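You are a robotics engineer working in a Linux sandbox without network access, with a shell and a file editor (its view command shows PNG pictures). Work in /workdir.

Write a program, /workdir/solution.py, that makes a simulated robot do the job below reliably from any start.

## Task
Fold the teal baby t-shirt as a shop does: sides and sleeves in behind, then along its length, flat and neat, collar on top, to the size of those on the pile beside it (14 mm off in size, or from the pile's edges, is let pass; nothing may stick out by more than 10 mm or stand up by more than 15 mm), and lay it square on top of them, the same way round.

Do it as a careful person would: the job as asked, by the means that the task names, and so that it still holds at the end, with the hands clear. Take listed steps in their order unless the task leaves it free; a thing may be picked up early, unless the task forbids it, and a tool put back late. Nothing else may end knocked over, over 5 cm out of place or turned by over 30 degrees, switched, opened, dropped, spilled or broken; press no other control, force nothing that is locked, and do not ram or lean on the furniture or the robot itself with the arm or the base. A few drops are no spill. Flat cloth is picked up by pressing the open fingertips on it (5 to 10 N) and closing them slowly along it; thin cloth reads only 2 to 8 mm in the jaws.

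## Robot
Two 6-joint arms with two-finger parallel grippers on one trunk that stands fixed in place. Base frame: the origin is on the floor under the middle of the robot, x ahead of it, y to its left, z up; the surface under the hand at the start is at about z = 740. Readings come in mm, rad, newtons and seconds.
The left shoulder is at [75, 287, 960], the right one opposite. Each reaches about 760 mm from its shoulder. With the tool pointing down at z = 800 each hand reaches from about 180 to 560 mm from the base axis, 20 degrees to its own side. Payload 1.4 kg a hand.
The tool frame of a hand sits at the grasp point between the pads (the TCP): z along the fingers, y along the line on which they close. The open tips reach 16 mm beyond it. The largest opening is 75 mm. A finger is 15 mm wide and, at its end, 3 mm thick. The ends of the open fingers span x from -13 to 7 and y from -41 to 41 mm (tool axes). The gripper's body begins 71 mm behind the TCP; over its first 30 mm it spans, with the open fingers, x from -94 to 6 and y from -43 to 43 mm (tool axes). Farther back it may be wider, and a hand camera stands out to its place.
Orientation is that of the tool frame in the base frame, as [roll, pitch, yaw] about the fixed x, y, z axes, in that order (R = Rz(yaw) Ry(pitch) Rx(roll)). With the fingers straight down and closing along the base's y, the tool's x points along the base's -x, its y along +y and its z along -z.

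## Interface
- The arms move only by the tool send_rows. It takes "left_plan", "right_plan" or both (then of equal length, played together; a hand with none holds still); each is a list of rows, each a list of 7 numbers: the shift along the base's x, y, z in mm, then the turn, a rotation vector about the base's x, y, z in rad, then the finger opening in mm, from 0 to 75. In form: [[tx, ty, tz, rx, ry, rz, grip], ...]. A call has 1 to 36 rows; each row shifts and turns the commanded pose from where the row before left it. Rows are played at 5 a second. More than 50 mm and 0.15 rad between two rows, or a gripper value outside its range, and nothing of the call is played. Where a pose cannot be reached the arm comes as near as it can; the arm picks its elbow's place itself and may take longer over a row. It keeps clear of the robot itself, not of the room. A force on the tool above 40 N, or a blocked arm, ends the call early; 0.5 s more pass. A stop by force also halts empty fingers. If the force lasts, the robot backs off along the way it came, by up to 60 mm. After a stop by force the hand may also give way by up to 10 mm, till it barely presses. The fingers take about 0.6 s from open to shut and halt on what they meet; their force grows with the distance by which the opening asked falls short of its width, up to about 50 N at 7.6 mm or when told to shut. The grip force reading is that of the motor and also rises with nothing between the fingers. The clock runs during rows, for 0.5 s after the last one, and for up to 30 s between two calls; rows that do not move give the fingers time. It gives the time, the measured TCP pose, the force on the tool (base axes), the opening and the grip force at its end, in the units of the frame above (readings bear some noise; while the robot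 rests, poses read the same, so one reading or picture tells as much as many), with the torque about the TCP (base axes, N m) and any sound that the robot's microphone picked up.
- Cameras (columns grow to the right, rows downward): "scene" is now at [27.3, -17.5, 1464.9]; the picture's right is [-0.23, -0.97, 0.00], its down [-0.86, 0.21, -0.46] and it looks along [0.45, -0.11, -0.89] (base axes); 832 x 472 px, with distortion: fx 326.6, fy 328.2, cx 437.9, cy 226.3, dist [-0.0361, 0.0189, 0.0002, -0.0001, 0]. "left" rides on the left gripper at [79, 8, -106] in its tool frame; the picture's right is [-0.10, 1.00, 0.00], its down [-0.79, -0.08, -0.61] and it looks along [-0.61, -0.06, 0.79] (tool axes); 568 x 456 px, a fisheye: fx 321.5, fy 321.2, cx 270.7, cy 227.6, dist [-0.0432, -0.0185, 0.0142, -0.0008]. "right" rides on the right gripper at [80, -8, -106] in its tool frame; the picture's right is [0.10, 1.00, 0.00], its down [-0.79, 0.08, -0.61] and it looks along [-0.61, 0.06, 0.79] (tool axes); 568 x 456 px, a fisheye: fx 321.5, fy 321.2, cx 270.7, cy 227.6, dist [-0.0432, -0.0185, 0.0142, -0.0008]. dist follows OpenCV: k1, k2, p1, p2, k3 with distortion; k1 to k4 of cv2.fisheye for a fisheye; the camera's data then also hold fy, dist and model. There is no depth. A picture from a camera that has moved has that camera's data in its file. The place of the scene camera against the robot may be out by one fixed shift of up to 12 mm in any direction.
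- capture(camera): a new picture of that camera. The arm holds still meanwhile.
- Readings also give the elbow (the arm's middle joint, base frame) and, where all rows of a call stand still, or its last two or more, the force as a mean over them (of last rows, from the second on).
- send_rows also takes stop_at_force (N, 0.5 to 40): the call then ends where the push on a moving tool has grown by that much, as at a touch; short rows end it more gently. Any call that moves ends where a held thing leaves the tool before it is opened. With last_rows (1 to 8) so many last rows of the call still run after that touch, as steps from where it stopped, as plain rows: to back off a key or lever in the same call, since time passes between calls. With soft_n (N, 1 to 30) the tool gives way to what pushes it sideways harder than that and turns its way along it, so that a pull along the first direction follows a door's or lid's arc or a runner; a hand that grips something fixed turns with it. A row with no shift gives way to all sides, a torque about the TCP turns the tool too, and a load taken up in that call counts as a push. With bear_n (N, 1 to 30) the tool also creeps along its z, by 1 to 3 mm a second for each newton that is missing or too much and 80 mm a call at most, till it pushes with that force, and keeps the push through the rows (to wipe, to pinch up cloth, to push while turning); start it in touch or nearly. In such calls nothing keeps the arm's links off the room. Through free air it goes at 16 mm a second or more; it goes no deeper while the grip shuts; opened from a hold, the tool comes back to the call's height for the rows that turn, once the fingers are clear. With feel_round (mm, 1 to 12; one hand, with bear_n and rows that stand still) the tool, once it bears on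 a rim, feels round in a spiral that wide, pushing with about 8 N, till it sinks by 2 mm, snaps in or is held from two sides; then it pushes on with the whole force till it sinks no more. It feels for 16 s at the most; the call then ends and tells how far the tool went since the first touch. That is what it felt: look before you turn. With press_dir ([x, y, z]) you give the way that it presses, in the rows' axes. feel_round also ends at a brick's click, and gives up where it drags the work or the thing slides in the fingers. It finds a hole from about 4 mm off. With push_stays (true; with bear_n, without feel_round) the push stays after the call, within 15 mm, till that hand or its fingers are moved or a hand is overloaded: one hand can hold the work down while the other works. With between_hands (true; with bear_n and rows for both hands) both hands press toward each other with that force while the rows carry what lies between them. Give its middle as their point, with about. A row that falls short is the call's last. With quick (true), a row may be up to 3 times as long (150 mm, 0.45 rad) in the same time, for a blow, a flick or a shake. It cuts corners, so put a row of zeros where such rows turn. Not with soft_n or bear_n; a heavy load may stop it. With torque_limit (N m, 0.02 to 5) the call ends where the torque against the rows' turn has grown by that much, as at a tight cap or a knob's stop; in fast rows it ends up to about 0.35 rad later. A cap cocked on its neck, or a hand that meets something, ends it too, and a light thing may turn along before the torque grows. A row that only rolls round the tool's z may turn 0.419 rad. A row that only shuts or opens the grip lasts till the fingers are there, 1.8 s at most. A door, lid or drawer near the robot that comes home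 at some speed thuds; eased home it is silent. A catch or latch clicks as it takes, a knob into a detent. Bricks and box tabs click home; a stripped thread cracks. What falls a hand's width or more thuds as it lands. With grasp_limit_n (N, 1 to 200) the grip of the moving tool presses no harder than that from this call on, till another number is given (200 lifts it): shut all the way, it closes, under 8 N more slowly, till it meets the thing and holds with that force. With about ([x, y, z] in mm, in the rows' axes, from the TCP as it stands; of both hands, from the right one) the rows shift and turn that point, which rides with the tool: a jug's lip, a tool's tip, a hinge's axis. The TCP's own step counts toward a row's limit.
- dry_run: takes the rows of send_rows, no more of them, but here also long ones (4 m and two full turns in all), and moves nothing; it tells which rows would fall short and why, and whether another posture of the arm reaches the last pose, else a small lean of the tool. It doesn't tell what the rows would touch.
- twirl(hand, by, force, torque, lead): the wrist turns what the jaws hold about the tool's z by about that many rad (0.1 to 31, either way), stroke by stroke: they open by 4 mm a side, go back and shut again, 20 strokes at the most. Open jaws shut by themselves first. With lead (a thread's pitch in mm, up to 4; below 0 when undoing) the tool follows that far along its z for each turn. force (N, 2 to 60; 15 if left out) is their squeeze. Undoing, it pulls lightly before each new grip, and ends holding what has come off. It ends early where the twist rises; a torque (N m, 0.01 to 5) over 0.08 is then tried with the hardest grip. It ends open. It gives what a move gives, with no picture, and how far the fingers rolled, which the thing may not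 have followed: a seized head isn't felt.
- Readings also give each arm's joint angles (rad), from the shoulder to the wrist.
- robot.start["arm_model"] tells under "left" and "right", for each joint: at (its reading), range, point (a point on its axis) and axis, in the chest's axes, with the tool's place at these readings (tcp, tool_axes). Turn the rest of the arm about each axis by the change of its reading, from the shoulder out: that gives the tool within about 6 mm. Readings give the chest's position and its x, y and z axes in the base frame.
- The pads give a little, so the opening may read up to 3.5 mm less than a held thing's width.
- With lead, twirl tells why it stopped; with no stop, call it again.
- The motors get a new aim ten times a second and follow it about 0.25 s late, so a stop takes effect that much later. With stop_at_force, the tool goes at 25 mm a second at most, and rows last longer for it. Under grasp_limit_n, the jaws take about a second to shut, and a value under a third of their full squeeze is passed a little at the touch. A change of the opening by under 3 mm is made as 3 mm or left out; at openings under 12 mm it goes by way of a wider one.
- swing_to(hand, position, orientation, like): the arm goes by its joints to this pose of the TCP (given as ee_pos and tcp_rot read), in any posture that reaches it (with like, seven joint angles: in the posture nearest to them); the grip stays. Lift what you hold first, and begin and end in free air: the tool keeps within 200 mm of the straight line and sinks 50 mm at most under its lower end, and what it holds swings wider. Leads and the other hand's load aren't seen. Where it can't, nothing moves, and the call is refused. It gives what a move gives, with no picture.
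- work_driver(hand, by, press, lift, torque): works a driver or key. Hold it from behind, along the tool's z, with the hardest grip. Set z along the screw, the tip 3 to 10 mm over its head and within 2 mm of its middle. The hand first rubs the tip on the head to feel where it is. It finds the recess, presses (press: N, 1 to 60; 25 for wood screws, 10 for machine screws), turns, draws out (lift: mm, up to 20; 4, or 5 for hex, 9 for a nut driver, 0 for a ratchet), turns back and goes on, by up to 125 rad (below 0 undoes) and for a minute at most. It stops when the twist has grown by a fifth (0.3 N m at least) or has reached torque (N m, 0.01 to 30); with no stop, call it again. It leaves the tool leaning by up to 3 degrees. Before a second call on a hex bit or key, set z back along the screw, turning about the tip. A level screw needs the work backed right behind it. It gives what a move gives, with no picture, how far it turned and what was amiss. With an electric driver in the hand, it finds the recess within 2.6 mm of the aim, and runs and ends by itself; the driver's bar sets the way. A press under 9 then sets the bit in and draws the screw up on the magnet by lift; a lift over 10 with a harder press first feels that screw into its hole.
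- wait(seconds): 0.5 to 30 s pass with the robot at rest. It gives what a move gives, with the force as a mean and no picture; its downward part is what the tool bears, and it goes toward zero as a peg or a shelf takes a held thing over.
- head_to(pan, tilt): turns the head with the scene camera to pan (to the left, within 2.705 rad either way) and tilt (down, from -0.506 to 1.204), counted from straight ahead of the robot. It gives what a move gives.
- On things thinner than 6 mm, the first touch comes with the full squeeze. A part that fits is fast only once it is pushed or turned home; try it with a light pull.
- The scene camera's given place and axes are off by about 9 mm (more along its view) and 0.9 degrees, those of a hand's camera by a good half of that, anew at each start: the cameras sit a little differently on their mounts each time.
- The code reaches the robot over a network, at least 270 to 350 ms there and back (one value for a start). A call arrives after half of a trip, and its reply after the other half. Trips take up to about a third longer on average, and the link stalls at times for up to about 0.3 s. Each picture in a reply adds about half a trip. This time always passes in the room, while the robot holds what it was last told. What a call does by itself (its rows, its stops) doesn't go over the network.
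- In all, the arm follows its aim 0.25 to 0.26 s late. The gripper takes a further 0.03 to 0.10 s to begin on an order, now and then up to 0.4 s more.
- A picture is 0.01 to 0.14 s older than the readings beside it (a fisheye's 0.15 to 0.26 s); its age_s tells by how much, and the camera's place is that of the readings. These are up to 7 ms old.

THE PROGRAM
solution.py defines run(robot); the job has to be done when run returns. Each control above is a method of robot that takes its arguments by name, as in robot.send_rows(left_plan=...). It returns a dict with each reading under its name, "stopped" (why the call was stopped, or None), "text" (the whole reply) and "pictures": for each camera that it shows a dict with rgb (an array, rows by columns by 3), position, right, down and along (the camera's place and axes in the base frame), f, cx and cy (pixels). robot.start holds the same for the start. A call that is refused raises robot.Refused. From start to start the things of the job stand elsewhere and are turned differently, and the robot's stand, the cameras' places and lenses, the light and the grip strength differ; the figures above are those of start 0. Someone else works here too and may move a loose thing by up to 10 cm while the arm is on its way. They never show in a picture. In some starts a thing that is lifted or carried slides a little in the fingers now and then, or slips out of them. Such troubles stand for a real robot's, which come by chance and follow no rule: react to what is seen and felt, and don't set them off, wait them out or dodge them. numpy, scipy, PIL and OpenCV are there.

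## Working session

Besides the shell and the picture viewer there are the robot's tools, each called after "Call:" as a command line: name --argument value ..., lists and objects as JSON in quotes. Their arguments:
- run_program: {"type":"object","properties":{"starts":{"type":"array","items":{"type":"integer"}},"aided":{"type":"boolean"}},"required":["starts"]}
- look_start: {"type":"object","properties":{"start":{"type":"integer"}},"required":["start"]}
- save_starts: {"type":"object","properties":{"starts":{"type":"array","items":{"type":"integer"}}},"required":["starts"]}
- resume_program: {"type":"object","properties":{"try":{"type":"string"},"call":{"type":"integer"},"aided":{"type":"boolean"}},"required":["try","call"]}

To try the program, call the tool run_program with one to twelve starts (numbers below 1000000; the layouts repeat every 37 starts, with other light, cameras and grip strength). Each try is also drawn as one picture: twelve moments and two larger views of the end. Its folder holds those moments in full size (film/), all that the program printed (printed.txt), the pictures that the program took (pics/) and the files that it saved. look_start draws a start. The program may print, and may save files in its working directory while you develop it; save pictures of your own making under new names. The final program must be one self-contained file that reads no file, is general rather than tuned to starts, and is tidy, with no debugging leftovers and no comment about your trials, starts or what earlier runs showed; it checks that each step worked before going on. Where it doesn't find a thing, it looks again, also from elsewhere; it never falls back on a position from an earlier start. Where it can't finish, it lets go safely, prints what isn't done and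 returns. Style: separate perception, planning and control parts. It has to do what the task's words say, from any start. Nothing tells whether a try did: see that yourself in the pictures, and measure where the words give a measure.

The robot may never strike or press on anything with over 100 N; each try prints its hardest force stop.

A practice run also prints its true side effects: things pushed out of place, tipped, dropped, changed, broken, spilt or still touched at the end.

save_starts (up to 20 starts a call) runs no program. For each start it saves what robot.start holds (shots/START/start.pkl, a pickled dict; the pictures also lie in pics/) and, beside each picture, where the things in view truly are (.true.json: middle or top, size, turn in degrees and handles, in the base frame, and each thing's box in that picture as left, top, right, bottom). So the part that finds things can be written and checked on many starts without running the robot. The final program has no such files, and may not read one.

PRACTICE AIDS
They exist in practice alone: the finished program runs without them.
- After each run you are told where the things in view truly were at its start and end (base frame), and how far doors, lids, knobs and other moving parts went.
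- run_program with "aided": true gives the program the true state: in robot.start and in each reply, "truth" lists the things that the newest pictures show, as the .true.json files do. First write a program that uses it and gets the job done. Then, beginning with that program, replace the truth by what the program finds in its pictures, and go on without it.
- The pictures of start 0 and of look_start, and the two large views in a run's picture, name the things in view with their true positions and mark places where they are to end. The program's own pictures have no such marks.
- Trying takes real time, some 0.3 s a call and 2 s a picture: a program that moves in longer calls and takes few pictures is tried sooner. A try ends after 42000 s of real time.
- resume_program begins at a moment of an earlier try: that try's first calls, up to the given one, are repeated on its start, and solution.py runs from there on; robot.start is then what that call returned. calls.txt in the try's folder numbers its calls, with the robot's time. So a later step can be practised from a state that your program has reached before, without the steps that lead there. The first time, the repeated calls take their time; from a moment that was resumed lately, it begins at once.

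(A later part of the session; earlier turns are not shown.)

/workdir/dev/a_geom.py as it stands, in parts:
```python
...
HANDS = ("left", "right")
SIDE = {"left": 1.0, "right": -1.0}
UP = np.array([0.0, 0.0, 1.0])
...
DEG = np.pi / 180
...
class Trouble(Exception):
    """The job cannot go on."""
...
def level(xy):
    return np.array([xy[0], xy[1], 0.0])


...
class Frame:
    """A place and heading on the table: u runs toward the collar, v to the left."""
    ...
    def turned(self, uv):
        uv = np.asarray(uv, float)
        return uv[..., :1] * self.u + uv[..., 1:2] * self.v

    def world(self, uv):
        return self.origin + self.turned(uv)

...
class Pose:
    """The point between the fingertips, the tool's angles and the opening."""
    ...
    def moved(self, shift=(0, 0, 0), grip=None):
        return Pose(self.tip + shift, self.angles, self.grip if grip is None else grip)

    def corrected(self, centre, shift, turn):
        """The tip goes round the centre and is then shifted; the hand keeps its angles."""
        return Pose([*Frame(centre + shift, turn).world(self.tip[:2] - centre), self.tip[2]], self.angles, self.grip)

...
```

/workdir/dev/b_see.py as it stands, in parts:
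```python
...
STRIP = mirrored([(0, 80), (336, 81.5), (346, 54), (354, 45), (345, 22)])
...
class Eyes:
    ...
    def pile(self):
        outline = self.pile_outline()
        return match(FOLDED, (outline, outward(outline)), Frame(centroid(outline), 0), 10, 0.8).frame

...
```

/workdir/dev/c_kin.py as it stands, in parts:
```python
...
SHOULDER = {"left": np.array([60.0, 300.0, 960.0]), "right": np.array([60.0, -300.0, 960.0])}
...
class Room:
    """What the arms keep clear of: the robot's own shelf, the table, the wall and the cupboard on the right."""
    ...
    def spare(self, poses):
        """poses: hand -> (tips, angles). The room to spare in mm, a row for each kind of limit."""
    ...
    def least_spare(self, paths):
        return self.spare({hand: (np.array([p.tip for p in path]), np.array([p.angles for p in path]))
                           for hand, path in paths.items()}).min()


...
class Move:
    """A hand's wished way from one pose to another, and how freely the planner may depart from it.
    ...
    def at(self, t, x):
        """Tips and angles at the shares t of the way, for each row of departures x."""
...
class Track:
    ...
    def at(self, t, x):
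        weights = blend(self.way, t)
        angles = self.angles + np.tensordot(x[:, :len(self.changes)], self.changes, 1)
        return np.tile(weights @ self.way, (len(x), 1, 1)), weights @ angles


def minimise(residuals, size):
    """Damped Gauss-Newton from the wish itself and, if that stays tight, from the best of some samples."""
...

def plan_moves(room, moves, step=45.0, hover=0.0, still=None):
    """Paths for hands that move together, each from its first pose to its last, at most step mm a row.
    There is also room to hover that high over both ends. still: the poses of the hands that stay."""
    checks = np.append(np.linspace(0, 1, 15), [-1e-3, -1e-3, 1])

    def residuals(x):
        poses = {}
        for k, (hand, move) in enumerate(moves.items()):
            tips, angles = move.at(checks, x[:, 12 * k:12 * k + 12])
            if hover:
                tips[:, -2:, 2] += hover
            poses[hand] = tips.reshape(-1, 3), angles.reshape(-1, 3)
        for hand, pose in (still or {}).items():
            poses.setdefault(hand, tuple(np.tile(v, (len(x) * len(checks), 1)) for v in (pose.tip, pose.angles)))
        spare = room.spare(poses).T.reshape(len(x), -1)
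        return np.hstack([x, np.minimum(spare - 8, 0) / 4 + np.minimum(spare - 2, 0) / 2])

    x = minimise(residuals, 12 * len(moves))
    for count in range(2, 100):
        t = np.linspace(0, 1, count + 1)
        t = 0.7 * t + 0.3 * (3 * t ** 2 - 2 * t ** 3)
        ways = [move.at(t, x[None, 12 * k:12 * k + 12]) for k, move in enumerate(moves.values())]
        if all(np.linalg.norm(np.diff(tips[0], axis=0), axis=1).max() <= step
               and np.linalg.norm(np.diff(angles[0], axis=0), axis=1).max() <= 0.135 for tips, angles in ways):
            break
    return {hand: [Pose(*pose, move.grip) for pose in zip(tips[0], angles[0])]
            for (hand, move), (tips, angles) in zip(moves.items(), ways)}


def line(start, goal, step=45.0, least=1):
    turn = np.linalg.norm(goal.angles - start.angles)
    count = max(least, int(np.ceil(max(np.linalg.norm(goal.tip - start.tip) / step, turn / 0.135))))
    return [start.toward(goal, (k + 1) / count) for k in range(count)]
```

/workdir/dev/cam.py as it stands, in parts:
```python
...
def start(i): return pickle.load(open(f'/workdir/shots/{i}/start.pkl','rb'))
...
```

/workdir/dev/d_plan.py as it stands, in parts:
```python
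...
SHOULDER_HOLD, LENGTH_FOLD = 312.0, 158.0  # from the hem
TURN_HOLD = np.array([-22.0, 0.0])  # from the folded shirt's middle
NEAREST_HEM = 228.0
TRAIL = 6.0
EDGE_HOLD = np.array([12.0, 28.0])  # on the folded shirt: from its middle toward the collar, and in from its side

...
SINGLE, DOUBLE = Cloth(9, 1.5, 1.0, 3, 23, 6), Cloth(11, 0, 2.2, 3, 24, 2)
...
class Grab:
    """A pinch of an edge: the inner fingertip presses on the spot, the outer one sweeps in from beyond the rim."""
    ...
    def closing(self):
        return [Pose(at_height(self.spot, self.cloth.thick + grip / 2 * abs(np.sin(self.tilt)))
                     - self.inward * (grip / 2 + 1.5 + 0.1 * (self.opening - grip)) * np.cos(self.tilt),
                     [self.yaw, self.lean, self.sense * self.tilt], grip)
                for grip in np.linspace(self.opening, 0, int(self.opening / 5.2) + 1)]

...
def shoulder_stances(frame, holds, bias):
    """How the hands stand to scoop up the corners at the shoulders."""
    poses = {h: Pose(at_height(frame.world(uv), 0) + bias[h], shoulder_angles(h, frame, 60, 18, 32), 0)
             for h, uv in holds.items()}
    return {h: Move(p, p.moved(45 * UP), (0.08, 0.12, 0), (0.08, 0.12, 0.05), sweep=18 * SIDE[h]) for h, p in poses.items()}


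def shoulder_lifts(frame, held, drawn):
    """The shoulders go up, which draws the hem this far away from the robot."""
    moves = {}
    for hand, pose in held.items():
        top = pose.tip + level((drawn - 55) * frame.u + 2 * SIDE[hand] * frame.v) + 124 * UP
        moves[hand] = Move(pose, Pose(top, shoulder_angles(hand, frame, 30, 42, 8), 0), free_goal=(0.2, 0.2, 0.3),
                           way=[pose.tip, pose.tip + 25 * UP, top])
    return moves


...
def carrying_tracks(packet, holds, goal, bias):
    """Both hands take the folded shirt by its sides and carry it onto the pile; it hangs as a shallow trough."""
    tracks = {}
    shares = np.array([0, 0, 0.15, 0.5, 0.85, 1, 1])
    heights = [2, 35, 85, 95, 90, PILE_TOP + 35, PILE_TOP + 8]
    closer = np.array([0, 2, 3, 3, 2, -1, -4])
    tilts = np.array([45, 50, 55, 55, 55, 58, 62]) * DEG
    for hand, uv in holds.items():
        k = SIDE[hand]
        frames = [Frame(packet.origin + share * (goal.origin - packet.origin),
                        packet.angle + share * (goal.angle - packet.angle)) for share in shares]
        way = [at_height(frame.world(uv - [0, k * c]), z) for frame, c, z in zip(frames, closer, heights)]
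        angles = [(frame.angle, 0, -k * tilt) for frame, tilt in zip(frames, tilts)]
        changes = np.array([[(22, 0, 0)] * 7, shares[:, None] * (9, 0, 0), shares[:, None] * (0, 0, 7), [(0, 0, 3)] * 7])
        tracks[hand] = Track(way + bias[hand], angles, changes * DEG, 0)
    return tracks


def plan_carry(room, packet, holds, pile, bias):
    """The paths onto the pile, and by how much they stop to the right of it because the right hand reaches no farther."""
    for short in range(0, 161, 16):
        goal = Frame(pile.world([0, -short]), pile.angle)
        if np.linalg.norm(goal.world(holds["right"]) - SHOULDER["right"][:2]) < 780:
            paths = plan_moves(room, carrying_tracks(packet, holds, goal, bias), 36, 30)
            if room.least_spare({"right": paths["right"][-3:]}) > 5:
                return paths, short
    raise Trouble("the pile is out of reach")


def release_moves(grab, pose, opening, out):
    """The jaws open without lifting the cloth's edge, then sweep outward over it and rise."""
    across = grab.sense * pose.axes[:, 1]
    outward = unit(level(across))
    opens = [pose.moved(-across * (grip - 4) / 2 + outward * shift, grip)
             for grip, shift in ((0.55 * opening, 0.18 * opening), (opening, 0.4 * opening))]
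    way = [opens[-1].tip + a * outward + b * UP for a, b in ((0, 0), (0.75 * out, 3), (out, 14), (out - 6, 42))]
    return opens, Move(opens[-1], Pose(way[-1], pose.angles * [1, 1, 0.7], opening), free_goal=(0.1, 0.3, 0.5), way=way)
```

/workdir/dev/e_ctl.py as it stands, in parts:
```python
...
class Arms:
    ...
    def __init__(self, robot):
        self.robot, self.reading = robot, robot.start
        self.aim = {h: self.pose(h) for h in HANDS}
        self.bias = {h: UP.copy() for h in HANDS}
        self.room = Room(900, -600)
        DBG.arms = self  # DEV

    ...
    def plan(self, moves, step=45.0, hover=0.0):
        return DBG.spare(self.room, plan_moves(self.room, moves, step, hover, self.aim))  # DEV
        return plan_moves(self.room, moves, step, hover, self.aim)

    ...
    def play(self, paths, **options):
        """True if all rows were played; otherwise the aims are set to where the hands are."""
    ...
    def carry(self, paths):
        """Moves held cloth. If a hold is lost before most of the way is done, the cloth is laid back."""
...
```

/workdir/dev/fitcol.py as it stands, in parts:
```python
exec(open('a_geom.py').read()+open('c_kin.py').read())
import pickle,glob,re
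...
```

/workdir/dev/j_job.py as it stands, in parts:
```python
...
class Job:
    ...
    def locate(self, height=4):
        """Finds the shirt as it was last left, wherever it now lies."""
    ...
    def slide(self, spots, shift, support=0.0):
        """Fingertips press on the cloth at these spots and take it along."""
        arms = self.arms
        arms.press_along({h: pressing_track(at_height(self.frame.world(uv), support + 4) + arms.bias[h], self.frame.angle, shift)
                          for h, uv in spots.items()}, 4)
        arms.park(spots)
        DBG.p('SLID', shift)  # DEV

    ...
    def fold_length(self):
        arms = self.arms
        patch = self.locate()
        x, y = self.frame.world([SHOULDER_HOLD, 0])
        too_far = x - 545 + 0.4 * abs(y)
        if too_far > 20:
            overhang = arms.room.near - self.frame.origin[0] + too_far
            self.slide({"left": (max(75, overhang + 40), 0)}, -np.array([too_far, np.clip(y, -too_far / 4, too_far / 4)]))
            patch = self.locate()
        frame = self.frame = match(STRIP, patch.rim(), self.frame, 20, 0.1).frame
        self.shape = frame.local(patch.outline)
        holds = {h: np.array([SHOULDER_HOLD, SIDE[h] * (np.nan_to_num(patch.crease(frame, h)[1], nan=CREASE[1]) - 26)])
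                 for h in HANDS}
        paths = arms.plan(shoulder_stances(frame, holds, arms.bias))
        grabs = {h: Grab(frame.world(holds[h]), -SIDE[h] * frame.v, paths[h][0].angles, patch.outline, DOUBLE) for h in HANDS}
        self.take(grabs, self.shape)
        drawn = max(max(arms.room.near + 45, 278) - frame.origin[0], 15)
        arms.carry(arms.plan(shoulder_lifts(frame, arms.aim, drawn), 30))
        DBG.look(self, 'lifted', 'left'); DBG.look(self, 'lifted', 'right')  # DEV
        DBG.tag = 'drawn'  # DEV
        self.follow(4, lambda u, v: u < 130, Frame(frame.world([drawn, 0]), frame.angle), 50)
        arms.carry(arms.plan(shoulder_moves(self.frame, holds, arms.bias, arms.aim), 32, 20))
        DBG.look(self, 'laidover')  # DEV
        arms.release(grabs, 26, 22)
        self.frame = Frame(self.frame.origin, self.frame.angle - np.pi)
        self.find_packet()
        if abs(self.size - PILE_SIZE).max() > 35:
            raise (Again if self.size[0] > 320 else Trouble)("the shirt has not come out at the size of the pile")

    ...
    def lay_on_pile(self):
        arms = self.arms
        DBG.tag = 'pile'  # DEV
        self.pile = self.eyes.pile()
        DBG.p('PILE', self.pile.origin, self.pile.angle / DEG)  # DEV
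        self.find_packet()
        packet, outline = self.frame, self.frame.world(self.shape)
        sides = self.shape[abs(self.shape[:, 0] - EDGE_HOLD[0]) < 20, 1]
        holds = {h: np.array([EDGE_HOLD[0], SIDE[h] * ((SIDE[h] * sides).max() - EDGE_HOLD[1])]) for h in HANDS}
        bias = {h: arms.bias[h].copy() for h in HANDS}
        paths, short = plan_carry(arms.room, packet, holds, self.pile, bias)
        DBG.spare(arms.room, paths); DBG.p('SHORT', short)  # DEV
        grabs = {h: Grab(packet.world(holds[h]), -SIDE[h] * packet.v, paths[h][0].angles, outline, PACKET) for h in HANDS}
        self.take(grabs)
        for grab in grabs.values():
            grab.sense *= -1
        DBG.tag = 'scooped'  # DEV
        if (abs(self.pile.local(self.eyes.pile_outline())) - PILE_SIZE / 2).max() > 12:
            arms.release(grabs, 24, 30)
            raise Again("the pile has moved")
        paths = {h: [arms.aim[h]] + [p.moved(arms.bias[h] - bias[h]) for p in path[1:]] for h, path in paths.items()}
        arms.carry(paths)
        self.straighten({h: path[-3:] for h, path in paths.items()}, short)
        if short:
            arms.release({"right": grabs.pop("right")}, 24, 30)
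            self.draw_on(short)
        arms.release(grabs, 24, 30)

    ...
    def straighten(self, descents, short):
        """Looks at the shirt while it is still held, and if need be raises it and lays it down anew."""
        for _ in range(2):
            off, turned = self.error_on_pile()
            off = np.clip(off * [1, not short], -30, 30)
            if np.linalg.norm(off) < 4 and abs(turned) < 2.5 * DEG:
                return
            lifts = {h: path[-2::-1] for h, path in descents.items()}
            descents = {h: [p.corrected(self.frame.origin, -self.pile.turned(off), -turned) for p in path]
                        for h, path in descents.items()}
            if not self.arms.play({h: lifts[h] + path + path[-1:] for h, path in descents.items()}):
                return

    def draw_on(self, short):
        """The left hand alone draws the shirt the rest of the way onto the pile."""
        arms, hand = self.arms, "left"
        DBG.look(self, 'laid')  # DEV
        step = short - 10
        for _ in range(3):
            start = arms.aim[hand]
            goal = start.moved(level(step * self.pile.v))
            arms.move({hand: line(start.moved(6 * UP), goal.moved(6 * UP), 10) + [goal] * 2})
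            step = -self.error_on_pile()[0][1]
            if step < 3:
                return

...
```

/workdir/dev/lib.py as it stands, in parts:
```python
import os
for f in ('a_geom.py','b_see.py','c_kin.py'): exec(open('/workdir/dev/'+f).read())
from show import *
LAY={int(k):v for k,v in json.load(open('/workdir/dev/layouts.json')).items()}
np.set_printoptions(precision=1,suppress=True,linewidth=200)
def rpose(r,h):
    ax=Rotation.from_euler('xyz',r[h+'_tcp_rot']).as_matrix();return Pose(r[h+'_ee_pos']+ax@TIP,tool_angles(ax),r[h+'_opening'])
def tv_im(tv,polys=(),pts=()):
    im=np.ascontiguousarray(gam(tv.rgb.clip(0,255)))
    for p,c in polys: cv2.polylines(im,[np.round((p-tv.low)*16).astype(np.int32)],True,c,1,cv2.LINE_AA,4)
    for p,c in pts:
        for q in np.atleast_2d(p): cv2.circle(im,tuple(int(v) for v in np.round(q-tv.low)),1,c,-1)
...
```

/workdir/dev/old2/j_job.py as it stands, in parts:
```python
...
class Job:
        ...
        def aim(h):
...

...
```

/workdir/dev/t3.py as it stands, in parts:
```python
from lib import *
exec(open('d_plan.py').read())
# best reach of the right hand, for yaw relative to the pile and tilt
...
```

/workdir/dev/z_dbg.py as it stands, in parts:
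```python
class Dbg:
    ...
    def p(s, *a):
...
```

```bash
cd /workdir/dev; cat > ed.py <<'E'
def sub(f,a,b,n=1):
    s=open(f).read();assert s.count(a)>=1,(f,a);open(f,'w').write(s.replace(a,b) if n==0 else s.replace(a,b,n))
def cut(f,a,b,new):
    s=open(f).read();i=s.index(a);j=s.index(b,i) if b else len(s);open(f,'w').write(s[:i]+new+s[j:])
E
python3 - <<'E'
from ed import *
f='c_kin.py'
sub(f,'def plan_moves(room, moves, step=45.0, hover=0.0, still=None):','def plan_moves(room, moves, step=45.0, hover=0.0, still=None, drift=None):')
sub(f,'''still: the poses of the hands that stay."""''','''still: the poses of the hands that stay.
    drift: how freely all of it may be shifted along x and y."""''')
sub(f,'''    def residuals(x):
        poses = {}
        for k, (hand, move) in enumerate(moves.items()):
            tips, angles = move.at(checks, x[:, 12 * k:12 * k + 12])
''','''    def ways(t, x):
        shift = 0 if drift is None else np.pad(x[:, None, -2:] * drift, [(0, 0), (0, 0), (0, 1)])
        found = [move.at(t, x[:, 12 * k:12 * k + 12]) for k, move in enumerate(moves.values())]
        return {hand: (tips + shift, angles) for hand, (tips, angles) in zip(moves, found)}

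    def residuals(x):
        poses = {}
        for hand, (tips, angles) in ways(checks, x).items():
''')
cut(f,'    x = minimise(residuals, 12','def line(','''    x = minimise(residuals, 12 * len(moves) + 2 * (drift is not None))
    for count in range(2, 100):
        t = np.linspace(0, 1, count + 1)
        found = ways(0.7 * t + 0.3 * (3 * t ** 2 - 2 * t ** 3), x[None])
        if all(np.linalg.norm(np.diff(tips[0], axis=0), axis=1).max() <= step
               and np.linalg.norm(np.diff(angles[0], axis=0), axis=1).max() <= 0.135 for tips, angles in found.values()):
            break
    return {hand: [Pose(*pose, moves[hand].grip) for pose in zip(tips[0], angles[0])]
            for hand, (tips, angles) in found.items()}


''')
f='d_plan.py'
sub(f,'''def shoulder_lifts''','''def shift_into_reach(room, frame, bias):
    """How far the shirt is to be slid for both hands to get at its shoulders."""
    moves = shoulder_stances(frame, {h: (SHOULDER_HOLD, SIDE[h] * 54) for h in HANDS}, bias)
    return (plan_moves(room, moves, drift=(70, 25))["left"][0].tip - moves["left"].start.tip)[:2]


def shoulder_lifts''')
cut(f,'        changes = np.array([[(22','        tracks[hand] = Track','''        changes = [weight * change for weight, sizes in ((np.ones((7, 1)), (18, 10, 3)), (shares[:, None], (10, 10, 8)))
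                   for change in np.diag(sizes) * DEG]
''')
sub(f,'angles, changes * DEG, 0)','angles, changes, 0)')
cut(f,'def plan_carry','def release_moves','''def right_arm_stretch(frame):
    return np.linalg.norm(frame.world([0, -55]) - SHOULDER["right"][:2])


def edge_holds(shape, pile):
    """Where the hands hold the folded shirt's sides; for a far pile, the right one holds nearer to the fold."""
    along = {"left": 6, "right": -16} if right_arm_stretch(pile) > 750 else {"left": 12, "right": 12}
    return {h: np.array([u, SIDE[h] * ((SIDE[h] * shape[abs(shape[:, 0] - u) < 20, 1]).max() - EDGE_HOLD)])
            for h, u in along.items()}


def plan_carry(room, packet, holds, pile, bias):
    """The paths onto the pile, and by how much they stop to the right of it because the right hand reaches no farther."""
    for short in range(0, 170, 12):
        goal = Frame(pile.world([0, -short]), pile.angle)
        if right_arm_stretch(goal) < 790:
            paths = plan_moves(room, carrying_tracks(packet, holds, goal, bias), 36, 30)
            if room.least_spare({"right": paths["right"][-3:]}) > 3:
                return paths, short
    raise Trouble("the pile is out of reach")


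def drawing_move(held, shift):
    """The held edge is drawn along just over the pile."""
    goal = held.moved(level(shift))
    return Move(held, goal, free_goal=(0.2, 0.3, 0.4), way=[held.tip, held.tip + 6 * UP, goal.tip + 6 * UP, goal.tip])


''')
cut(f,'EDGE_HOLD =','\n\n','EDGE_HOLD = 28.0  # in from the folded shirt\'s side')
f='j_job.py'
cut(f,'        sides = self.shape','        bias = {h','        holds = edge_holds(self.shape, self.pile)\n')
cut(f,'        x, y = self.frame.world([SHOULDER_HOLD','            patch = self.locate()\n        frame =','''        shift = shift_into_reach(arms.room, self.frame, arms.bias)
        if np.linalg.norm(shift) > 15:
            overhang = arms.room.near - self.frame.origin[0] - shift[0]
            self.slide({"left": (max(75, overhang + 40), 0)}, shift)
''')
cut(f,'            start = arms.aim[hand]\n            goal = start.moved(level(step','            step = -self','''            arms.carry(arms.plan({hand: drawing_move(arms.aim[hand], step * self.pile.v)}, 10))
''')
sub(f,'''            descents = {h: [p.corrected(self.frame.origin, -self.pile.turned(off), -turned) for p in path]
                        for h, path in descents.items()}
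            if not self.arms.play({h: lifts[h] + path + path[-1:] for h, path in descents.items()}):
                return
''','''            descents = {h: [p.corrected(self.frame.origin, -self.pile.turned(off), -turned) for p in path]
                        for h, path in descents.items()}
            if not self.arms.play({h: lifts[h] + path + path[-1:] for h, path in descents.items()}):
                self.arms.play({h: path[-1:] * 2 for h, path in descents.items()})
                return
''')
sub('d_plan.py','NEAREST_HEM = 228.0','NEAREST_HEM = 220.0')
E
./mk.sh a_geom.py b_see.py c_kin.py d_plan.py e_ctl.py z_dbg.py j_job.py; cat >> all.sh <<'E'
for i in $(seq 0 36); do echo -n "$i:"; grep -hE "SLID|SHORT [1-9]|Error" /tmp/fk/$i/log.txt | tr -d '\n' | sed -E 's/SLID//g; s/\.[0-9 ]//g; s/  */ /g'; echo -n " "; done
E
time ./all.sh
```

```text
built
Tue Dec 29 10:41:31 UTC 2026
0 (-9,'lReach',88,; 2 (-2,'rFurn',103,; 4 (-1,'HH',42,; 6 (-4,'rFurn',2,; 8 (-4,'rReach',89,; 12 (-5,'rReach',88,; 14 (-7,'lReach',90,; 18 (-4,'rFurn',2,; 20 (-5,'rReach',88,; 24 (-3,'rReach',88,; 26 (0,'rReach',89,; 28 (-1,'rFurn',76,; 30 (-4,'lReach',90,; 32 (-2,'rFurn',86,; 1 (-4,'rFurn',2,; 5 (-9,'rReach',88,; 7 (-2,'rReach',88,; 9 (-1,'rFurn',100,; 11 (-6,'HH',59,; 15 (-9,'lReach',90,; 19 (-3,'rFurn',2,; 21 (0,'rFurn',91,; 23 (-3,'lReach',91,; 25 (-8,'rReach',89,; 27 (-2,'rFurn',103,; 31 (-2,'rFurn',89,; 33 (-7,'lReach',93,; 
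0:-4 lReach 0/8 shut; 5:-9 rReach 0/9 shut; 14:-4 lReach 0/8 shut; 15:-4 lReach 0/8 shut; 25:-3 rReach 0/8 shut; 33:-4 lReach 0/8 shut; 
0: [-7 17] 1: [27 0] [-56 41] 2: [42 1] [-90 1] 3: [-99 -8] 4: [-46 0] 5: [-105 11]SHORT 144 6: [-119 17] 7: [-85 20] 8: [-53 27] 9: [41 3] [-98 1] 10: [-108 17] 11: [40 -1] [-104 23] 12: [-115 22] 13: [-111 10] 14: [-23 6] 15: [-22 26] 16: [-130 23]SHORT 72 17: [-62 7] 18: [-60 26] 19: [-82 19] 20: [-99 -1] 21: [-81 0] 22: [23 1] [-108 0] 23: [-137 0] 24: [-95 0]SHORT 84 25: [-66 6] 26: [-96 30] 27: [41 3] [-100 0] 28: [-90 -0] 29: [-56 0] 30: [-128 0]SHORT 72 31: [-30 2] 32: [-17 1] 33: [-40 21] 34: [-106 0] 35: [43 -1] [-98 0] 36: [-100 33] 
real	5m32.848s
user	9m21.026s
sys	0m43.017s
```

```bash
cd /workdir/dev; cat > t3.py <<'E'
from lib import *
exec(open('d_plan.py').read())
import sys
B={h:UP for h in HANDS}
names=[h[0]+m for h in HANDS for m in('R','F','T','B','O')]+['AA','AA','HH']
for far,right,ys in ((628,-299,(-50,)),(628,-249,(0,)),(678,-199,(30,60)),(678,-249,(0,30)),(678,-299,(-40,)),(728,-149,(70,100)),(778,-199,(20,50))):
  room=Room(far,right)
  for y in ys:
    out=[]
    for x in (440,460,480,500,520,540,560,580):
        K=Frame((x-312,y),0);holds={h:np.array([312,SIDE[h]*54]) for h in HANDS}
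        p=plan_moves(room,shoulder_stances(K,holds,B))
        G={h:Grab(K.world(holds[h]),-SIDE[h]*K.v,p[h][0].angles,K.world(STRIP),DOUBLE).closing() for h in HANDS}
        G={h:[g[0].moved(46*UP),g[0],g[-1]] for h,g in G.items()}
        a=room.spare({h:(np.array([q.tip for q in g]),np.array([q.angles for q in g])) for h,g in G.items()}).min(1);a[[2,7]]=99
        out.append('%3d%s(%d,%d)'%(a.min(),names[a.argmin()],p['right'][0].angles[0]/DEG,p['right'][0].angles[1]/DEG))
    print(far,right,y,*out)
E
python3 t3.py
```

```text
628 -299 -50   6rF(29,18)   4lF(28,22)   4lF(27,27)   4lF(25,31)   4lF(24,35)   4lF(20,37)   3lF(12,38)   3lF(2,38)
628 -249 0   1rF(29,18)  -1rF(28,20)  -4rF(26,24)  -5rF(20,25)  -4rF(12,25)  -2rF(10,36)  -4rF(9,35)   0rF(2,38)
678 -199 30   3rF(15,36)   1rF(11,38)   1rF(7,38)   1rF(2,38)   0rF(0,38)   0rF(-3,39)   0rF(-7,39)  -1rF(-9,39)
678 -199 60   2rF(28,20)  -1rF(26,24)  -1rF(20,31)  -1rF(17,36)   0rF(11,36)  -1rF(10,38)   0rF(5,38)   2rF(0,38)
678 -249 0  17rF(29,18)  13rF(29,18)   9rF(29,18)   4lF(29,19)   3rF(27,23)   1rF(22,24)   0rF(18,27)   0rF(15,32)
678 -249 30  32rF(29,18)  27rF(29,18)  17lF(29,18)   4rF(29,18)   4rF(28,23)   4lF(25,27)   4rF(25,32)   4rF(23,36)
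678 -299 -40  44rF(29,18)  36rF(29,18)  16rF(29,18)   4lF(29,20)   4lF(27,24)   4lF(26,29)   4lF(25,33)   4lF(23,37)
728 -149 70   2rF(23,30)   2rF(20,35)   1rF(17,37)   2rF(11,38)   2rF(6,38)   0lR(0,38)   1rF(-4,38)   1rF(-8,39)
728 -149 100   7rF(29,18)   1rF(28,21)   1rF(22,29)   1rF(20,34)   1rF(16,37)   0lR(13,38)   1rF(7,38)   2rF(2,38)
778 -199 20  27rF(29,18)  21rF(29,18)  16rF(29,18)   9rF(29,18)   4rF(30,17)   0rF(25,18)   0lR(20,31)   1lR(18,36)
778 -199 50  48rF(29,18)  40rF(29,18)  33rF(29,18)  18rR(29,18)   1rR(29,18)   0lR(28,21)   0lR(27,25)   0lR(26,29)
```

```bash
cd /workdir/dev; python3 - <<'E'
from ed import *
s=open('old3/c_kin.py').read();t=open('c_kin.py').read()
open('c_kin.py','w').write(t[:t.index('def plan_moves')]+s[s.index('def plan_moves'):])
cut('d_plan.py','def shift_into_reach','def shoulder_lifts','''def shift_into_reach(room, frame):
    """How far the shirt is to be slid for both hands to get at its shoulders, clear of the wall and the cupboard."""
    x, y = frame.world([SHOULDER_HOLD, 0])
    too_far = max(x - min(545 - 0.2 * abs(y), room.far - 100), 0)
    return np.array([-too_far, np.clip(room.right + 290 - y, -too_far / 4, too_far / 4)])


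''')
sub('j_job.py','shift_into_reach(arms.room, self.frame, arms.bias)','shift_into_reach(arms.room, self.frame)')
sub('j_job.py','if np.linalg.norm(shift) > 15:','if np.linalg.norm(shift) > 18:')
E
./mk.sh a_geom.py b_see.py c_kin.py d_plan.py e_ctl.py z_dbg.py j_job.py; time ./all.sh; for i in 5 6 16 24 30 0 11; do grep -h PINCH /tmp/fk/$i/log.txt | tail -4 | cut -d' ' -f2,6,8,10 | tr '\n' ';'; echo; done
```

```text
built
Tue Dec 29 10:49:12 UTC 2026
0 (-5,'lReach',89,; 2 (-9,'lFurn',90,; 4 (-7,'rFurn',76,; 6 (-6,'lFurn',77,; 8 (-5,'lFurn',78,; 10 (-4,'lFurn',79,; 12 (-2,'lFurn',87,; 14 (-6,'rReach',90,; 16 (0,'rFurn',86,; 18 (-4,'rFurn',2,; 20 (-7,'rReach',88,; 22 (-8,'lFurn',90,; 24 (-8,'rReach',87,; 26 (-3,'lFurn',87,; 28 (-10,'rFurn',76,; 30 (-6,'rReach',89,; 32 (-4,'rFurn',75,; 34 (-6,'rFurn',91,; 36 (-6,'lFurn',87,; 1 (-4,'rFurn',2,; 3 (-7,'rFurn',76,; 5 (-8,'rReach',89,; 7 (-2,'lFurn',87,; 9 (-7,'lFurn',87,; 11 (-6,'HH',59,; 13 (-6,'lFurn',88,; 15 (-8,'lReach',91,; 17 (-7,'lFurn',76,; 19 (-3,'rFurn',2,; 21 (-4,'rFurn',90,; 23 (-7,'rReach',91,; 25 (-6,'rReach',89,; 27 (-8,'lFurn',90,; 29 (-5,'lFurn',76,; 31 (-4,'rFurn',77,; 33 (-6,'lReach',93,; 35 (-10,'rFurn',90,; 
2:-6 lFurn 0/11 shut; 3:-2 rFurn 0/8 shut; 5:-8 rReach 0/9 shut; 9:-2 lFurn 0/9 shut; 15:-2 lReach 0/8 shut; 20:-3 rReach 0/8 shut; 22:-5 lFurn 0/11 shut; 23:-5 rReach 0/9 shut; 24:-7 rReach 0/9 shut; 27:-4 lFurn 0/9 shut; 28:-6 rFurn 13/14 locate; 28:-8 rFurn 0/12 shut; 30:-3 rReach 0/8 shut; 33:-3 lReach 0/8 shut; 35:-5 rFurn 0/10 shut; 
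0: [-43 10] 1: [27 0] 2: [42 1] 3: 4: 5: [-132 33]SHORT 144 6: 7: [-30 7] 8: 9: [41 3] 10: 11: [40 -1] 12: [-58 14] 13: [-47 11] 14: [-50 12] 15: [-52 13] 16: [-65 16]SHORT 72 17: 18: 19: [-29 7] 20: [-84 21] 21: [-26 6] 22: [23 1] 23: [-120 30] 24: [-87 21]SHORT 84 25: [-94 23] 26: [-35 8] 27: [41 3] 28: 29: 30: [-108 27]SHORT 72 31: 32: 33: [-59 14] 34: [-47 11] 35: [43 -1] 36: [-45 11] left -33 19 52.0;right 25 22 52.0;left 12 4 52.0;right -23 10 66.0;
left -25 33 52.0;right -1 39 44.0;left 19 3 51.0;right -13 10 66.0;
left -26 18 54.0;right 20 37 47.0;left 8 10 56.0;right -23 6 54.0;
left -34 19 53.0;right 25 20 52.0;left 9 5 50.0;right -17 8 58.0;
left -33 21 53.0;right 25 19 51.0;left 9 8 54.0;right -22 7 58.0;
left -30 20 51.0;right 29 18 52.0;left 6 4 53.0;right -14 4 53.0;
left -21 38 49.0;right -6 38 43.0;left 2 4 52.0;right -8 3 50.0;
real	5m55.491s
user	9m57.442s
sys	0m43.012s
```

Call:
run_program --starts '[5,6,8,9,11,14,16,24,26,30,33,35]' --aided true

```text
start 5: the program ran to its end; ended at 238 s after 118 calls; force stops 0; side effects: none; picture: runs/027_start5/film.png
truly, at the start (base frame, mm): teal baby t-shirt middle [533.0, 102.0, 742.0], its own corners (two of the hem, then the upper outer ends) [[343.0, -22.0, 742.0], [359.0, 246.0, 745.0], [632.0, 305.0, 743.0], [608.0, -112.0, 743.0]], the middle of its top edge [693.0, 92.0, 742.0], 100% lying open; larder left door middle [448.0, -375.0, 998.0], turned to 0.0 degrees (shut 0.0, open 98.0); folded yellow baby t-shirt middle [511.0, 472.0, 770.0], turned -78.0 degrees; folded white baby t-shirt middle [508.0, 480.0, 750.0], turned -80.0 degrees
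truly, at the end (base frame, mm): teal baby t-shirt middle [401.0, 125.0, 741.0], its own corners (two of the hem, then the upper outer ends) [[259.0, 101.0, 690.0], [256.0, 195.0, 707.0], [484.0, 94.0, 747.0], [479.0, 147.0, 767.0]], the middle of its top edge [553.0, 107.0, 742.0], 50% lying open; larder left door middle [448.0, -375.0, 998.0], turned to 0.0 degrees (shut 0.0, open 98.0); folded yellow baby t-shirt middle [511.0, 472.0, 770.0], turned -78.0 degrees; folded white baby t-shirt middle [508.0, 480.0, 750.0], turned -80.0 degrees
truly, parts that move: larder left door turns from 0 (shut) to 98 (open) degrees: 0 at the start, 0 to 0 on the way, 0 at the end
Not done: folding the shirt along its length, turning the shirt the right way round, laying the shirt on the pile, patting the shirt flat and square (the fingers get no hold of the cloth).

start 6: the program ran to its end; ended at 146 s after 70 calls; force stops 0; side effects: none; picture: runs/027_start6/film.png
truly, at the start (base frame, mm): teal baby t-shirt middle [424.0, 41.0, 742.0], its own corners (two of the hem, then the upper outer ends) [[240.0, -92.0, 742.0], [243.0, 178.0, 745.0], [514.0, 249.0, 743.0], [509.0, -169.0, 743.0]], the middle of its top edge [584.0, 39.0, 742.0], 100% lying open; folded yellow baby t-shirt middle [418.0, 396.0, 770.0], turned -58.0 degrees; folded white baby t-shirt middle [412.0, 398.0, 750.0], turned -60.0 degrees; larder left door middle [348.0, -425.0, 998.0], turned to 0.0 degrees (shut 0.0, open 98.0)
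truly, at the end (base frame, mm): teal baby t-shirt middle [357.0, 45.0, 754.0], its own corners (two of the hem, then the upper outer ends) [[290.0, 13.0, 748.0], [293.0, 95.0, 758.0], [333.0, 57.0, 745.0], [342.0, -16.0, 756.0]], the middle of its top edge [274.0, 66.0, 748.0], 34% lying open; larder left door middle [348.0, -425.0, 998.0], turned to 0.0 degrees (shut 0.0, open 98.0); folded yellow baby t-shirt middle [418.0, 396.0, 770.0], turned -58.0 degrees; folded white baby t-shirt middle [412.0, 398.0, 750.0], turned -60.0 degrees
truly, parts that move: larder left door turns from 0 (shut) to 98 (open) degrees: 0 at the start, 0 to 0 on the way, 0 at the end
Not done: folding the shirt along its length, turning the shirt the right way round, laying the shirt on the pile, patting the shirt flat and square (the shirt has not come out at the size of the pile).

start 8: the program ran to its end; ended at 280 s after 136 calls; force stops 0; side effects: none; picture: runs/027_start8/film.png
truly, at the start (base frame, mm): teal baby t-shirt middle [411.0, 52.0, 742.0], its own corners (two of the hem, then the upper outer ends) [[229.0, -84.0, 742.0], [228.0, 185.0, 745.0], [497.0, 261.0, 743.0], [499.0, -157.0, 743.0]], the middle of its top edge [571.0, 53.0, 742.0], 100% lying open; folded yellow baby t-shirt middle [362.0, 410.0, 770.0], turned -87.0 degrees; folded white baby t-shirt middle [359.0, 414.0, 750.0], turned -90.0 degrees; larder left door middle [348.0, -425.0, 998.0], turned to 0.0 degrees (shut 0.0, open 98.0)
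truly, at the end (base frame, mm): teal baby t-shirt middle [354.0, 399.0, 787.0], its own corners (two of the hem, then the upper outer ends) [[407.0, 462.0, 790.0], [436.0, 331.0, 770.0], [362.0, 315.0, 749.0], [325.0, 468.0, 789.0]], the middle of its top edge [442.0, 410.0, 782.0], 31% lying open; folded yellow baby t-shirt middle [362.0, 429.0, 770.0], turned -90.0 degrees; larder left door middle [348.0, -425.0, 998.0], turned to 0.0 degrees (shut 0.0, open 98.0); folded white baby t-shirt middle [359.0, 415.0, 750.0], turned -90.0 degrees
truly, parts that move: larder left door turns from 0 (shut) to 98 (open) degrees: 0 at the start, 0 to 0 on the way, 0 at the end
Not done: patting the shirt flat and square (it lies on the pile, but is 49 mm off the pile's size or edges).

start 9: the program ran to its end; ended at 335 s after 155 calls; force stops 0; side effects: none; picture: runs/027_start9/film.png
truly, at the start (base frame, mm): teal baby t-shirt middle [362.0, 3.0, 742.0], its own corners (two of the hem, then the upper outer ends) [[191.0, -146.0, 742.0], [169.0, 122.0, 745.0], [432.0, 219.0, 743.0], [466.0, -198.0, 743.0]], the middle of its top edge [522.0, 17.0, 742.0], 100% lying open; folded yellow baby t-shirt middle [413.0, 352.0, 770.0], turned -62.0 degrees; folded white baby t-shirt middle [407.0, 356.0, 750.0], turned -64.0 degrees; larder left door middle [298.0, -475.0, 998.0], turned to -0.0 degrees (shut 0.0, open 98.0)
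truly, at the end (base frame, mm): teal baby t-shirt middle [411.0, 57.0, 754.0], its own corners (two of the hem, then the upper outer ends) [[458.0, 93.0, 746.0], [480.0, 53.0, 749.0], [428.0, 36.0, 752.0], [391.0, 126.0, 741.0]], the middle of its top edge [508.0, 88.0, 742.0], 33% lying open; larder left door middle [298.0, -475.0, 998.0], turned to -0.0 degrees (shut 0.0, open 98.0); folded yellow baby t-shirt middle [413.0, 352.0, 770.0], turned -62.0 degrees; folded white baby t-shirt middle [407.0, 356.0, 750.0], turned -64.0 degrees
truly, parts that move: larder left door turns from 0 (shut) to 98 (open) degrees: -0 at the start, -0 to -0 on the way, -0 at the end
Not done: laying the shirt on the pile, patting the shirt flat and square (the fingers get no hold of the cloth).

start 11: the program ran to its end; ended at 167 s after 73 calls; force stops 1, the hardest at 40 N; side effects: none; picture: runs/027_start11/film.png
truly, at the start (base frame, mm): teal baby t-shirt middle [364.0, -22.0, 742.0], its own corners (two of the hem, then the upper outer ends) [[175.0, -148.0, 742.0], [188.0, 121.0, 745.0], [461.0, 182.0, 743.0], [441.0, -235.0, 743.0]], the middle of its top edge [524.0, -30.0, 742.0], 100% lying open; folded yellow baby t-shirt middle [304.0, 364.0, 770.0], turned -104.0 degrees; folded white baby t-shirt middle [301.0, 360.0, 750.0], turned -107.0 degrees; larder left door middle [298.0, -475.0, 998.0], turned to 0.0 degrees (shut 0.0, open 98.0)
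truly, at the end (base frame, mm): teal baby t-shirt middle [352.0, -49.0, 756.0], its own corners (two of the hem, then the upper outer ends) [[290.0, -79.0, 746.0], [304.0, -6.0, 747.0], [352.0, 0.0, 750.0], [332.0, -125.0, 751.0]], the middle of its top edge [261.0, -42.0, 742.0], 34% lying open; folded yellow baby t-shirt middle [304.0, 364.0, 770.0], turned -104.0 degrees; folded white baby t-shirt middle [301.0, 360.0, 750.0], turned -107.0 degrees; larder left door middle [298.0, -475.0, 998.0], turned to 0.0 degrees (shut 0.0, open 98.0)
truly, parts that move: larder left door turns from 0 (shut) to 98 (open) degrees: 0 at the start, 0 to 0 on the way, 0 at the end
Not done: folding the shirt along its length, turning the shirt the right way round, laying the shirt on the pile, patting the shirt flat and square (the shirt has not come out at the size of the pile).

start 14: the program ran to its end; ended at 276 s after 132 calls; force stops 0; side effects: none; picture: runs/027_start14/film.png
truly, at the start (base frame, mm): teal baby t-shirt middle [460.0, -58.0, 742.0], its own corners (two of the hem, then the upper outer ends) [[295.0, -214.0, 742.0], [263.0, 54.0, 745.0], [521.0, 160.0, 743.0], [572.0, -255.0, 743.0]], the middle of its top edge [619.0, -38.0, 742.0], 100% lying open; folded yellow baby t-shirt middle [468.0, 322.0, 770.0], turned -79.0 degrees; folded white baby t-shirt middle [465.0, 330.0, 750.0], turned -81.0 degrees; larder left door middle [398.0, -525.0, 998.0], turned to 0.0 degrees (shut 0.0, open 98.0)
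truly, at the end (base frame, mm): teal baby t-shirt middle [441.0, 271.0, 778.0], its own corners (two of the hem, then the upper outer ends) [[529.0, 211.0, 756.0], [468.0, 133.0, 753.0], [497.0, 234.0, 757.0], [448.0, 371.0, 788.0]], the middle of its top edge [495.0, 356.0, 782.0], 39% lying open; folded yellow baby t-shirt middle [467.0, 346.0, 770.0], turned -86.0 degrees; folded white baby t-shirt middle [465.0, 336.0, 750.0], turned -82.0 degrees; larder left door middle [398.0, -525.0, 998.0], turned to 0.0 degrees (shut 0.0, open 98.0)
truly, parts that move: larder left door turns from 0 (shut) to 98 (open) degrees: 0 at the start, 0 to 0 on the way, 0 at the end
Not done: patting the shirt flat and square (the shirt does not lie on the pile).

start 16: the program ran to its end; ended at 163 s after 83 calls; force stops 0; side effects: none; picture: runs/027_start16/film.png
truly, at the start (base frame, mm): teal baby t-shirt middle [465.0, 84.0, 742.0], its own corners (two of the hem, then the upper outer ends) [[291.0, -61.0, 742.0], [275.0, 208.0, 745.0], [540.0, 298.0, 743.0], [565.0, -120.0, 743.0]], the middle of its top edge [625.0, 94.0, 742.0], 100% lying open; larder left door middle [398.0, -375.0, 998.0], turned to 0.0 degrees (shut 0.0, open 98.0); folded yellow baby t-shirt middle [492.0, 455.0, 770.0], turned -109.0 degrees; folded white baby t-shirt middle [489.0, 453.0, 750.0], turned -112.0 degrees
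truly, at the end (base frame, mm): teal baby t-shirt middle [343.0, 66.0, 755.0], its own corners (two of the hem, then the upper outer ends) [[287.0, 51.0, 749.0], [284.0, 115.0, 751.0], [321.0, 86.0, 744.0], [322.0, -31.0, 741.0]], the middle of its top edge [258.0, 75.0, 742.0], 32% lying open; larder left door middle [398.0, -375.0, 998.0], turned to 0.0 degrees (shut 0.0, open 98.0); folded yellow baby t-shirt middle [492.0, 455.0, 770.0], turned -109.0 degrees; folded white baby t-shirt middle [489.0, 453.0, 750.0], turned -112.0 degrees
truly, parts that move: larder left door turns from 0 (shut) to 98 (open) degrees: 0 at the start, 0 to 0 on the way, 0 at the end
Not done: folding the shirt along its length, turning the shirt the right way round, laying the shirt on the pile, patting the shirt flat and square (the shirt has not come out at the size of the pile).

start 24: the program ran to its end; ended at 283 s after 136 calls; force stops 0; side effects: none; picture: runs/027_start24/film.png
truly, at the start (base frame, mm): teal baby t-shirt middle [488.0, 102.0, 742.0], its own corners (two of the hem, then the upper outer ends) [[295.0, -18.0, 742.0], [317.0, 250.0, 745.0], [592.0, 303.0, 743.0], [559.0, -114.0, 743.0]], the middle of its top edge [648.0, 89.0, 742.0], 100% lying open; larder left door middle [448.0, -375.0, 998.0], turned to 0.0 degrees (shut 0.0, open 98.0); folded yellow baby t-shirt middle [457.0, 469.0, 770.0], turned -84.0 degrees; folded white baby t-shirt middle [455.0, 475.0, 750.0], turned -86.0 degrees
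truly, at the end (base frame, mm): teal baby t-shirt middle [434.0, 452.0, 783.0], its own corners (two of the hem, then the upper outer ends) [[463.0, 397.0, 759.0], [464.0, 374.0, 745.0], [433.0, 391.0, 746.0], [439.0, 544.0, 781.0]], the middle of its top edge [501.0, 480.0, 782.0], 32% lying open; larder left door middle [448.0, -375.0, 998.0], turned to 0.0 degrees (shut 0.0, open 98.0); folded yellow baby t-shirt middle [452.0, 509.0, 770.0], turned -92.0 degrees; folded white baby t-shirt middle [452.0, 483.0, 750.0], turned -89.0 degrees
truly, parts that move: larder left door turns from 0 (shut) to 98 (open) degrees: 0 at the start, 0 to 0 on the way, 0 at the end
Not done: patting the shirt flat and square (it lies on the pile, but is 102 mm off the pile's size or edges).

start 26: the program ran to its end; ended at 265 s after 124 calls; force stops 1, the hardest at 40 N; side effects: none; picture: runs/027_start26/film.png
truly, at the start (base frame, mm): teal baby t-shirt middle [444.0, 42.0, 742.0], its own corners (two of the hem, then the upper outer ends) [[267.0, -99.0, 742.0], [257.0, 170.0, 745.0], [524.0, 254.0, 743.0], [539.0, -164.0, 743.0]], the middle of its top edge [604.0, 48.0, 742.0], 100% lying open; folded yellow baby t-shirt middle [371.0, 417.0, 770.0], turned -76.0 degrees; folded white baby t-shirt middle [368.0, 425.0, 750.0], turned -79.0 degrees; larder left door middle [348.0, -425.0, 998.0], turned to 0.0 degrees (shut 0.0, open 98.0)
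truly, at the end (base frame, mm): teal baby t-shirt middle [364.0, 400.0, 793.0], its own corners (two of the hem, then the upper outer ends) [[430.0, 457.0, 791.0], [446.0, 375.0, 793.0], [370.0, 399.0, 785.0], [368.0, 439.0, 790.0]], the middle of its top edge [451.0, 421.0, 783.0], 30% lying open; larder left door middle [348.0, -425.0, 998.0], turned to 0.0 degrees (shut 0.0, open 98.0); folded yellow baby t-shirt middle [371.0, 417.0, 770.0], turned -76.0 degrees; folded white baby t-shirt middle [368.0, 425.0, 750.0], turned -79.0 degrees
truly, parts that move: larder left door turns from 0 (shut) to 98 (open) degrees: 0 at the start, 0 to 0 on the way, 0 at the end
Not done: patting the shirt flat and square (it lies on the pile, but is 16 mm off the pile's size or edges).

start 30: the program ran to its end; ended at 152 s after 80 calls; force stops 0; side effects: none; picture: runs/027_start30/film.png
truly, at the start (base frame, mm): teal baby t-shirt middle [522.0, 39.0, 742.0], its own corners (two of the hem, then the upper outer ends) [[330.0, -82.0, 742.0], [350.0, 186.0, 745.0], [624.0, 241.0, 743.0], [594.0, -176.0, 743.0]], the middle of its top edge [682.0, 27.0, 742.0], 100% lying open; folded yellow baby t-shirt middle [549.0, 410.0, 770.0], turned -95.0 degrees; larder left door middle [448.0, -425.0, 998.0], turned to 0.0 degrees (shut 0.0, open 98.0); folded white baby t-shirt middle [546.0, 409.0, 750.0], turned -98.0 degrees
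truly, at the end (base frame, mm): teal baby t-shirt middle [525.0, 49.0, 742.0], its own corners (two of the hem, then the upper outer ends) [[337.0, -76.0, 742.0], [362.0, 184.0, 747.0], [628.0, 239.0, 742.0], [602.0, -163.0, 742.0]], the middle of its top edge [684.0, 42.0, 742.0], 100% lying open; larder left door middle [448.0, -425.0, 998.0], turned to 0.0 degrees (shut 0.0, open 98.0); folded yellow baby t-shirt middle [549.0, 410.0, 770.0], turned -95.0 degrees; folded white baby t-shirt middle [546.0, 409.0, 750.0], turned -98.0 degrees
truly, parts that move: larder left door turns from 0 (shut) to 98 (open) degrees: 0 at the start, 0 to 0 on the way, 0 at the end
Not done: folding in the left side, folding in the right side, folding the shirt along its length, turning the shirt the right way round, laying the shirt on the pile, patting the shirt flat and square (the fingers get no hold of the cloth).

start 33: the program ran to its end; ended at 262 s after 118 calls; force stops 0; side effects: none; picture: runs/027_start33/film.png
truly, at the start (base frame, mm): teal baby t-shirt middle [457.0, -99.0, 742.0], its own corners (two of the hem, then the upper outer ends) [[277.0, -237.0, 742.0], [273.0, 33.0, 745.0], [541.0, 111.0, 743.0], [547.0, -307.0, 743.0]], the middle of its top edge [617.0, -97.0, 742.0], 100% lying open; folded yellow baby t-shirt middle [376.0, 248.0, 770.0], turned -84.0 degrees; folded white baby t-shirt middle [375.0, 254.0, 750.0], turned -86.0 degrees; larder left door middle [398.0, -575.0, 998.0], turned to 0.0 degrees (shut 0.0, open 98.0)
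truly, at the end (base frame, mm): teal baby t-shirt middle [367.0, 253.0, 791.0], its own corners (two of the hem, then the upper outer ends) [[429.0, 299.0, 795.0], [450.0, 153.0, 746.0], [371.0, 223.0, 785.0], [352.0, 267.0, 791.0]], the middle of its top edge [454.0, 278.0, 789.0], 33% lying open; folded yellow baby t-shirt middle [376.0, 248.0, 770.0], turned -84.0 degrees; folded white baby t-shirt middle [375.0, 254.0, 750.0], turned -86.0 degrees; larder left door middle [398.0, -575.0, 998.0], turned to 0.0 degrees (shut 0.0, open 98.0)
truly, parts that move: larder left door turns from 0 (shut) to 98 (open) degrees: 0 at the start, 0 to 0 on the way, 0 at the end
Not done: patting the shirt flat and square (it lies on the pile, but is 44 mm off the pile's size or edges).

start 35: the program ran to its end; ended at 152 s after 70 calls; force stops 0; side effects: none; picture: runs/027_start35/film.png
truly, at the start (base frame, mm): teal baby t-shirt middle [361.0, -45.0, 742.0], its own corners (two of the hem, then the upper outer ends) [[175.0, -175.0, 742.0], [182.0, 94.0, 745.0], [454.0, 161.0, 743.0], [442.0, -257.0, 743.0]], the middle of its top edge [521.0, -50.0, 742.0], 100% lying open; folded yellow baby t-shirt middle [311.0, 286.0, 770.0], turned -114.0 degrees; folded white baby t-shirt middle [308.0, 286.0, 750.0], turned -116.0 degrees; larder left door middle [298.0, -525.0, 998.0], turned to 0.0 degrees (shut 0.0, open 98.0)
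truly, at the end (base frame, mm): teal baby t-shirt middle [353.0, -32.0, 755.0], its own corners (two of the hem, then the upper outer ends) [[301.0, -57.0, 749.0], [301.0, 10.0, 753.0], [369.0, 42.0, 753.0], [311.0, -154.0, 750.0]], the middle of its top edge [253.0, -4.0, 742.0], 34% lying open; folded yellow baby t-shirt middle [311.0, 286.0, 770.0], turned -114.0 degrees; folded white baby t-shirt middle [308.0, 286.0, 750.0], turned -116.0 degrees; larder left door middle [298.0, -525.0, 998.0], turned to 0.0 degrees (shut 0.0, open 98.0)
truly, parts that move: larder left door turns from 0 (shut) to 98 (open) degrees: 0 at the start, 0 to 0 on the way, 0 at the end
Not done: folding the shirt along its length, turning the shirt the right way round, laying the shirt on the pile, patting the shirt flat and square (the shirt has not come out at the size of the pile).
```

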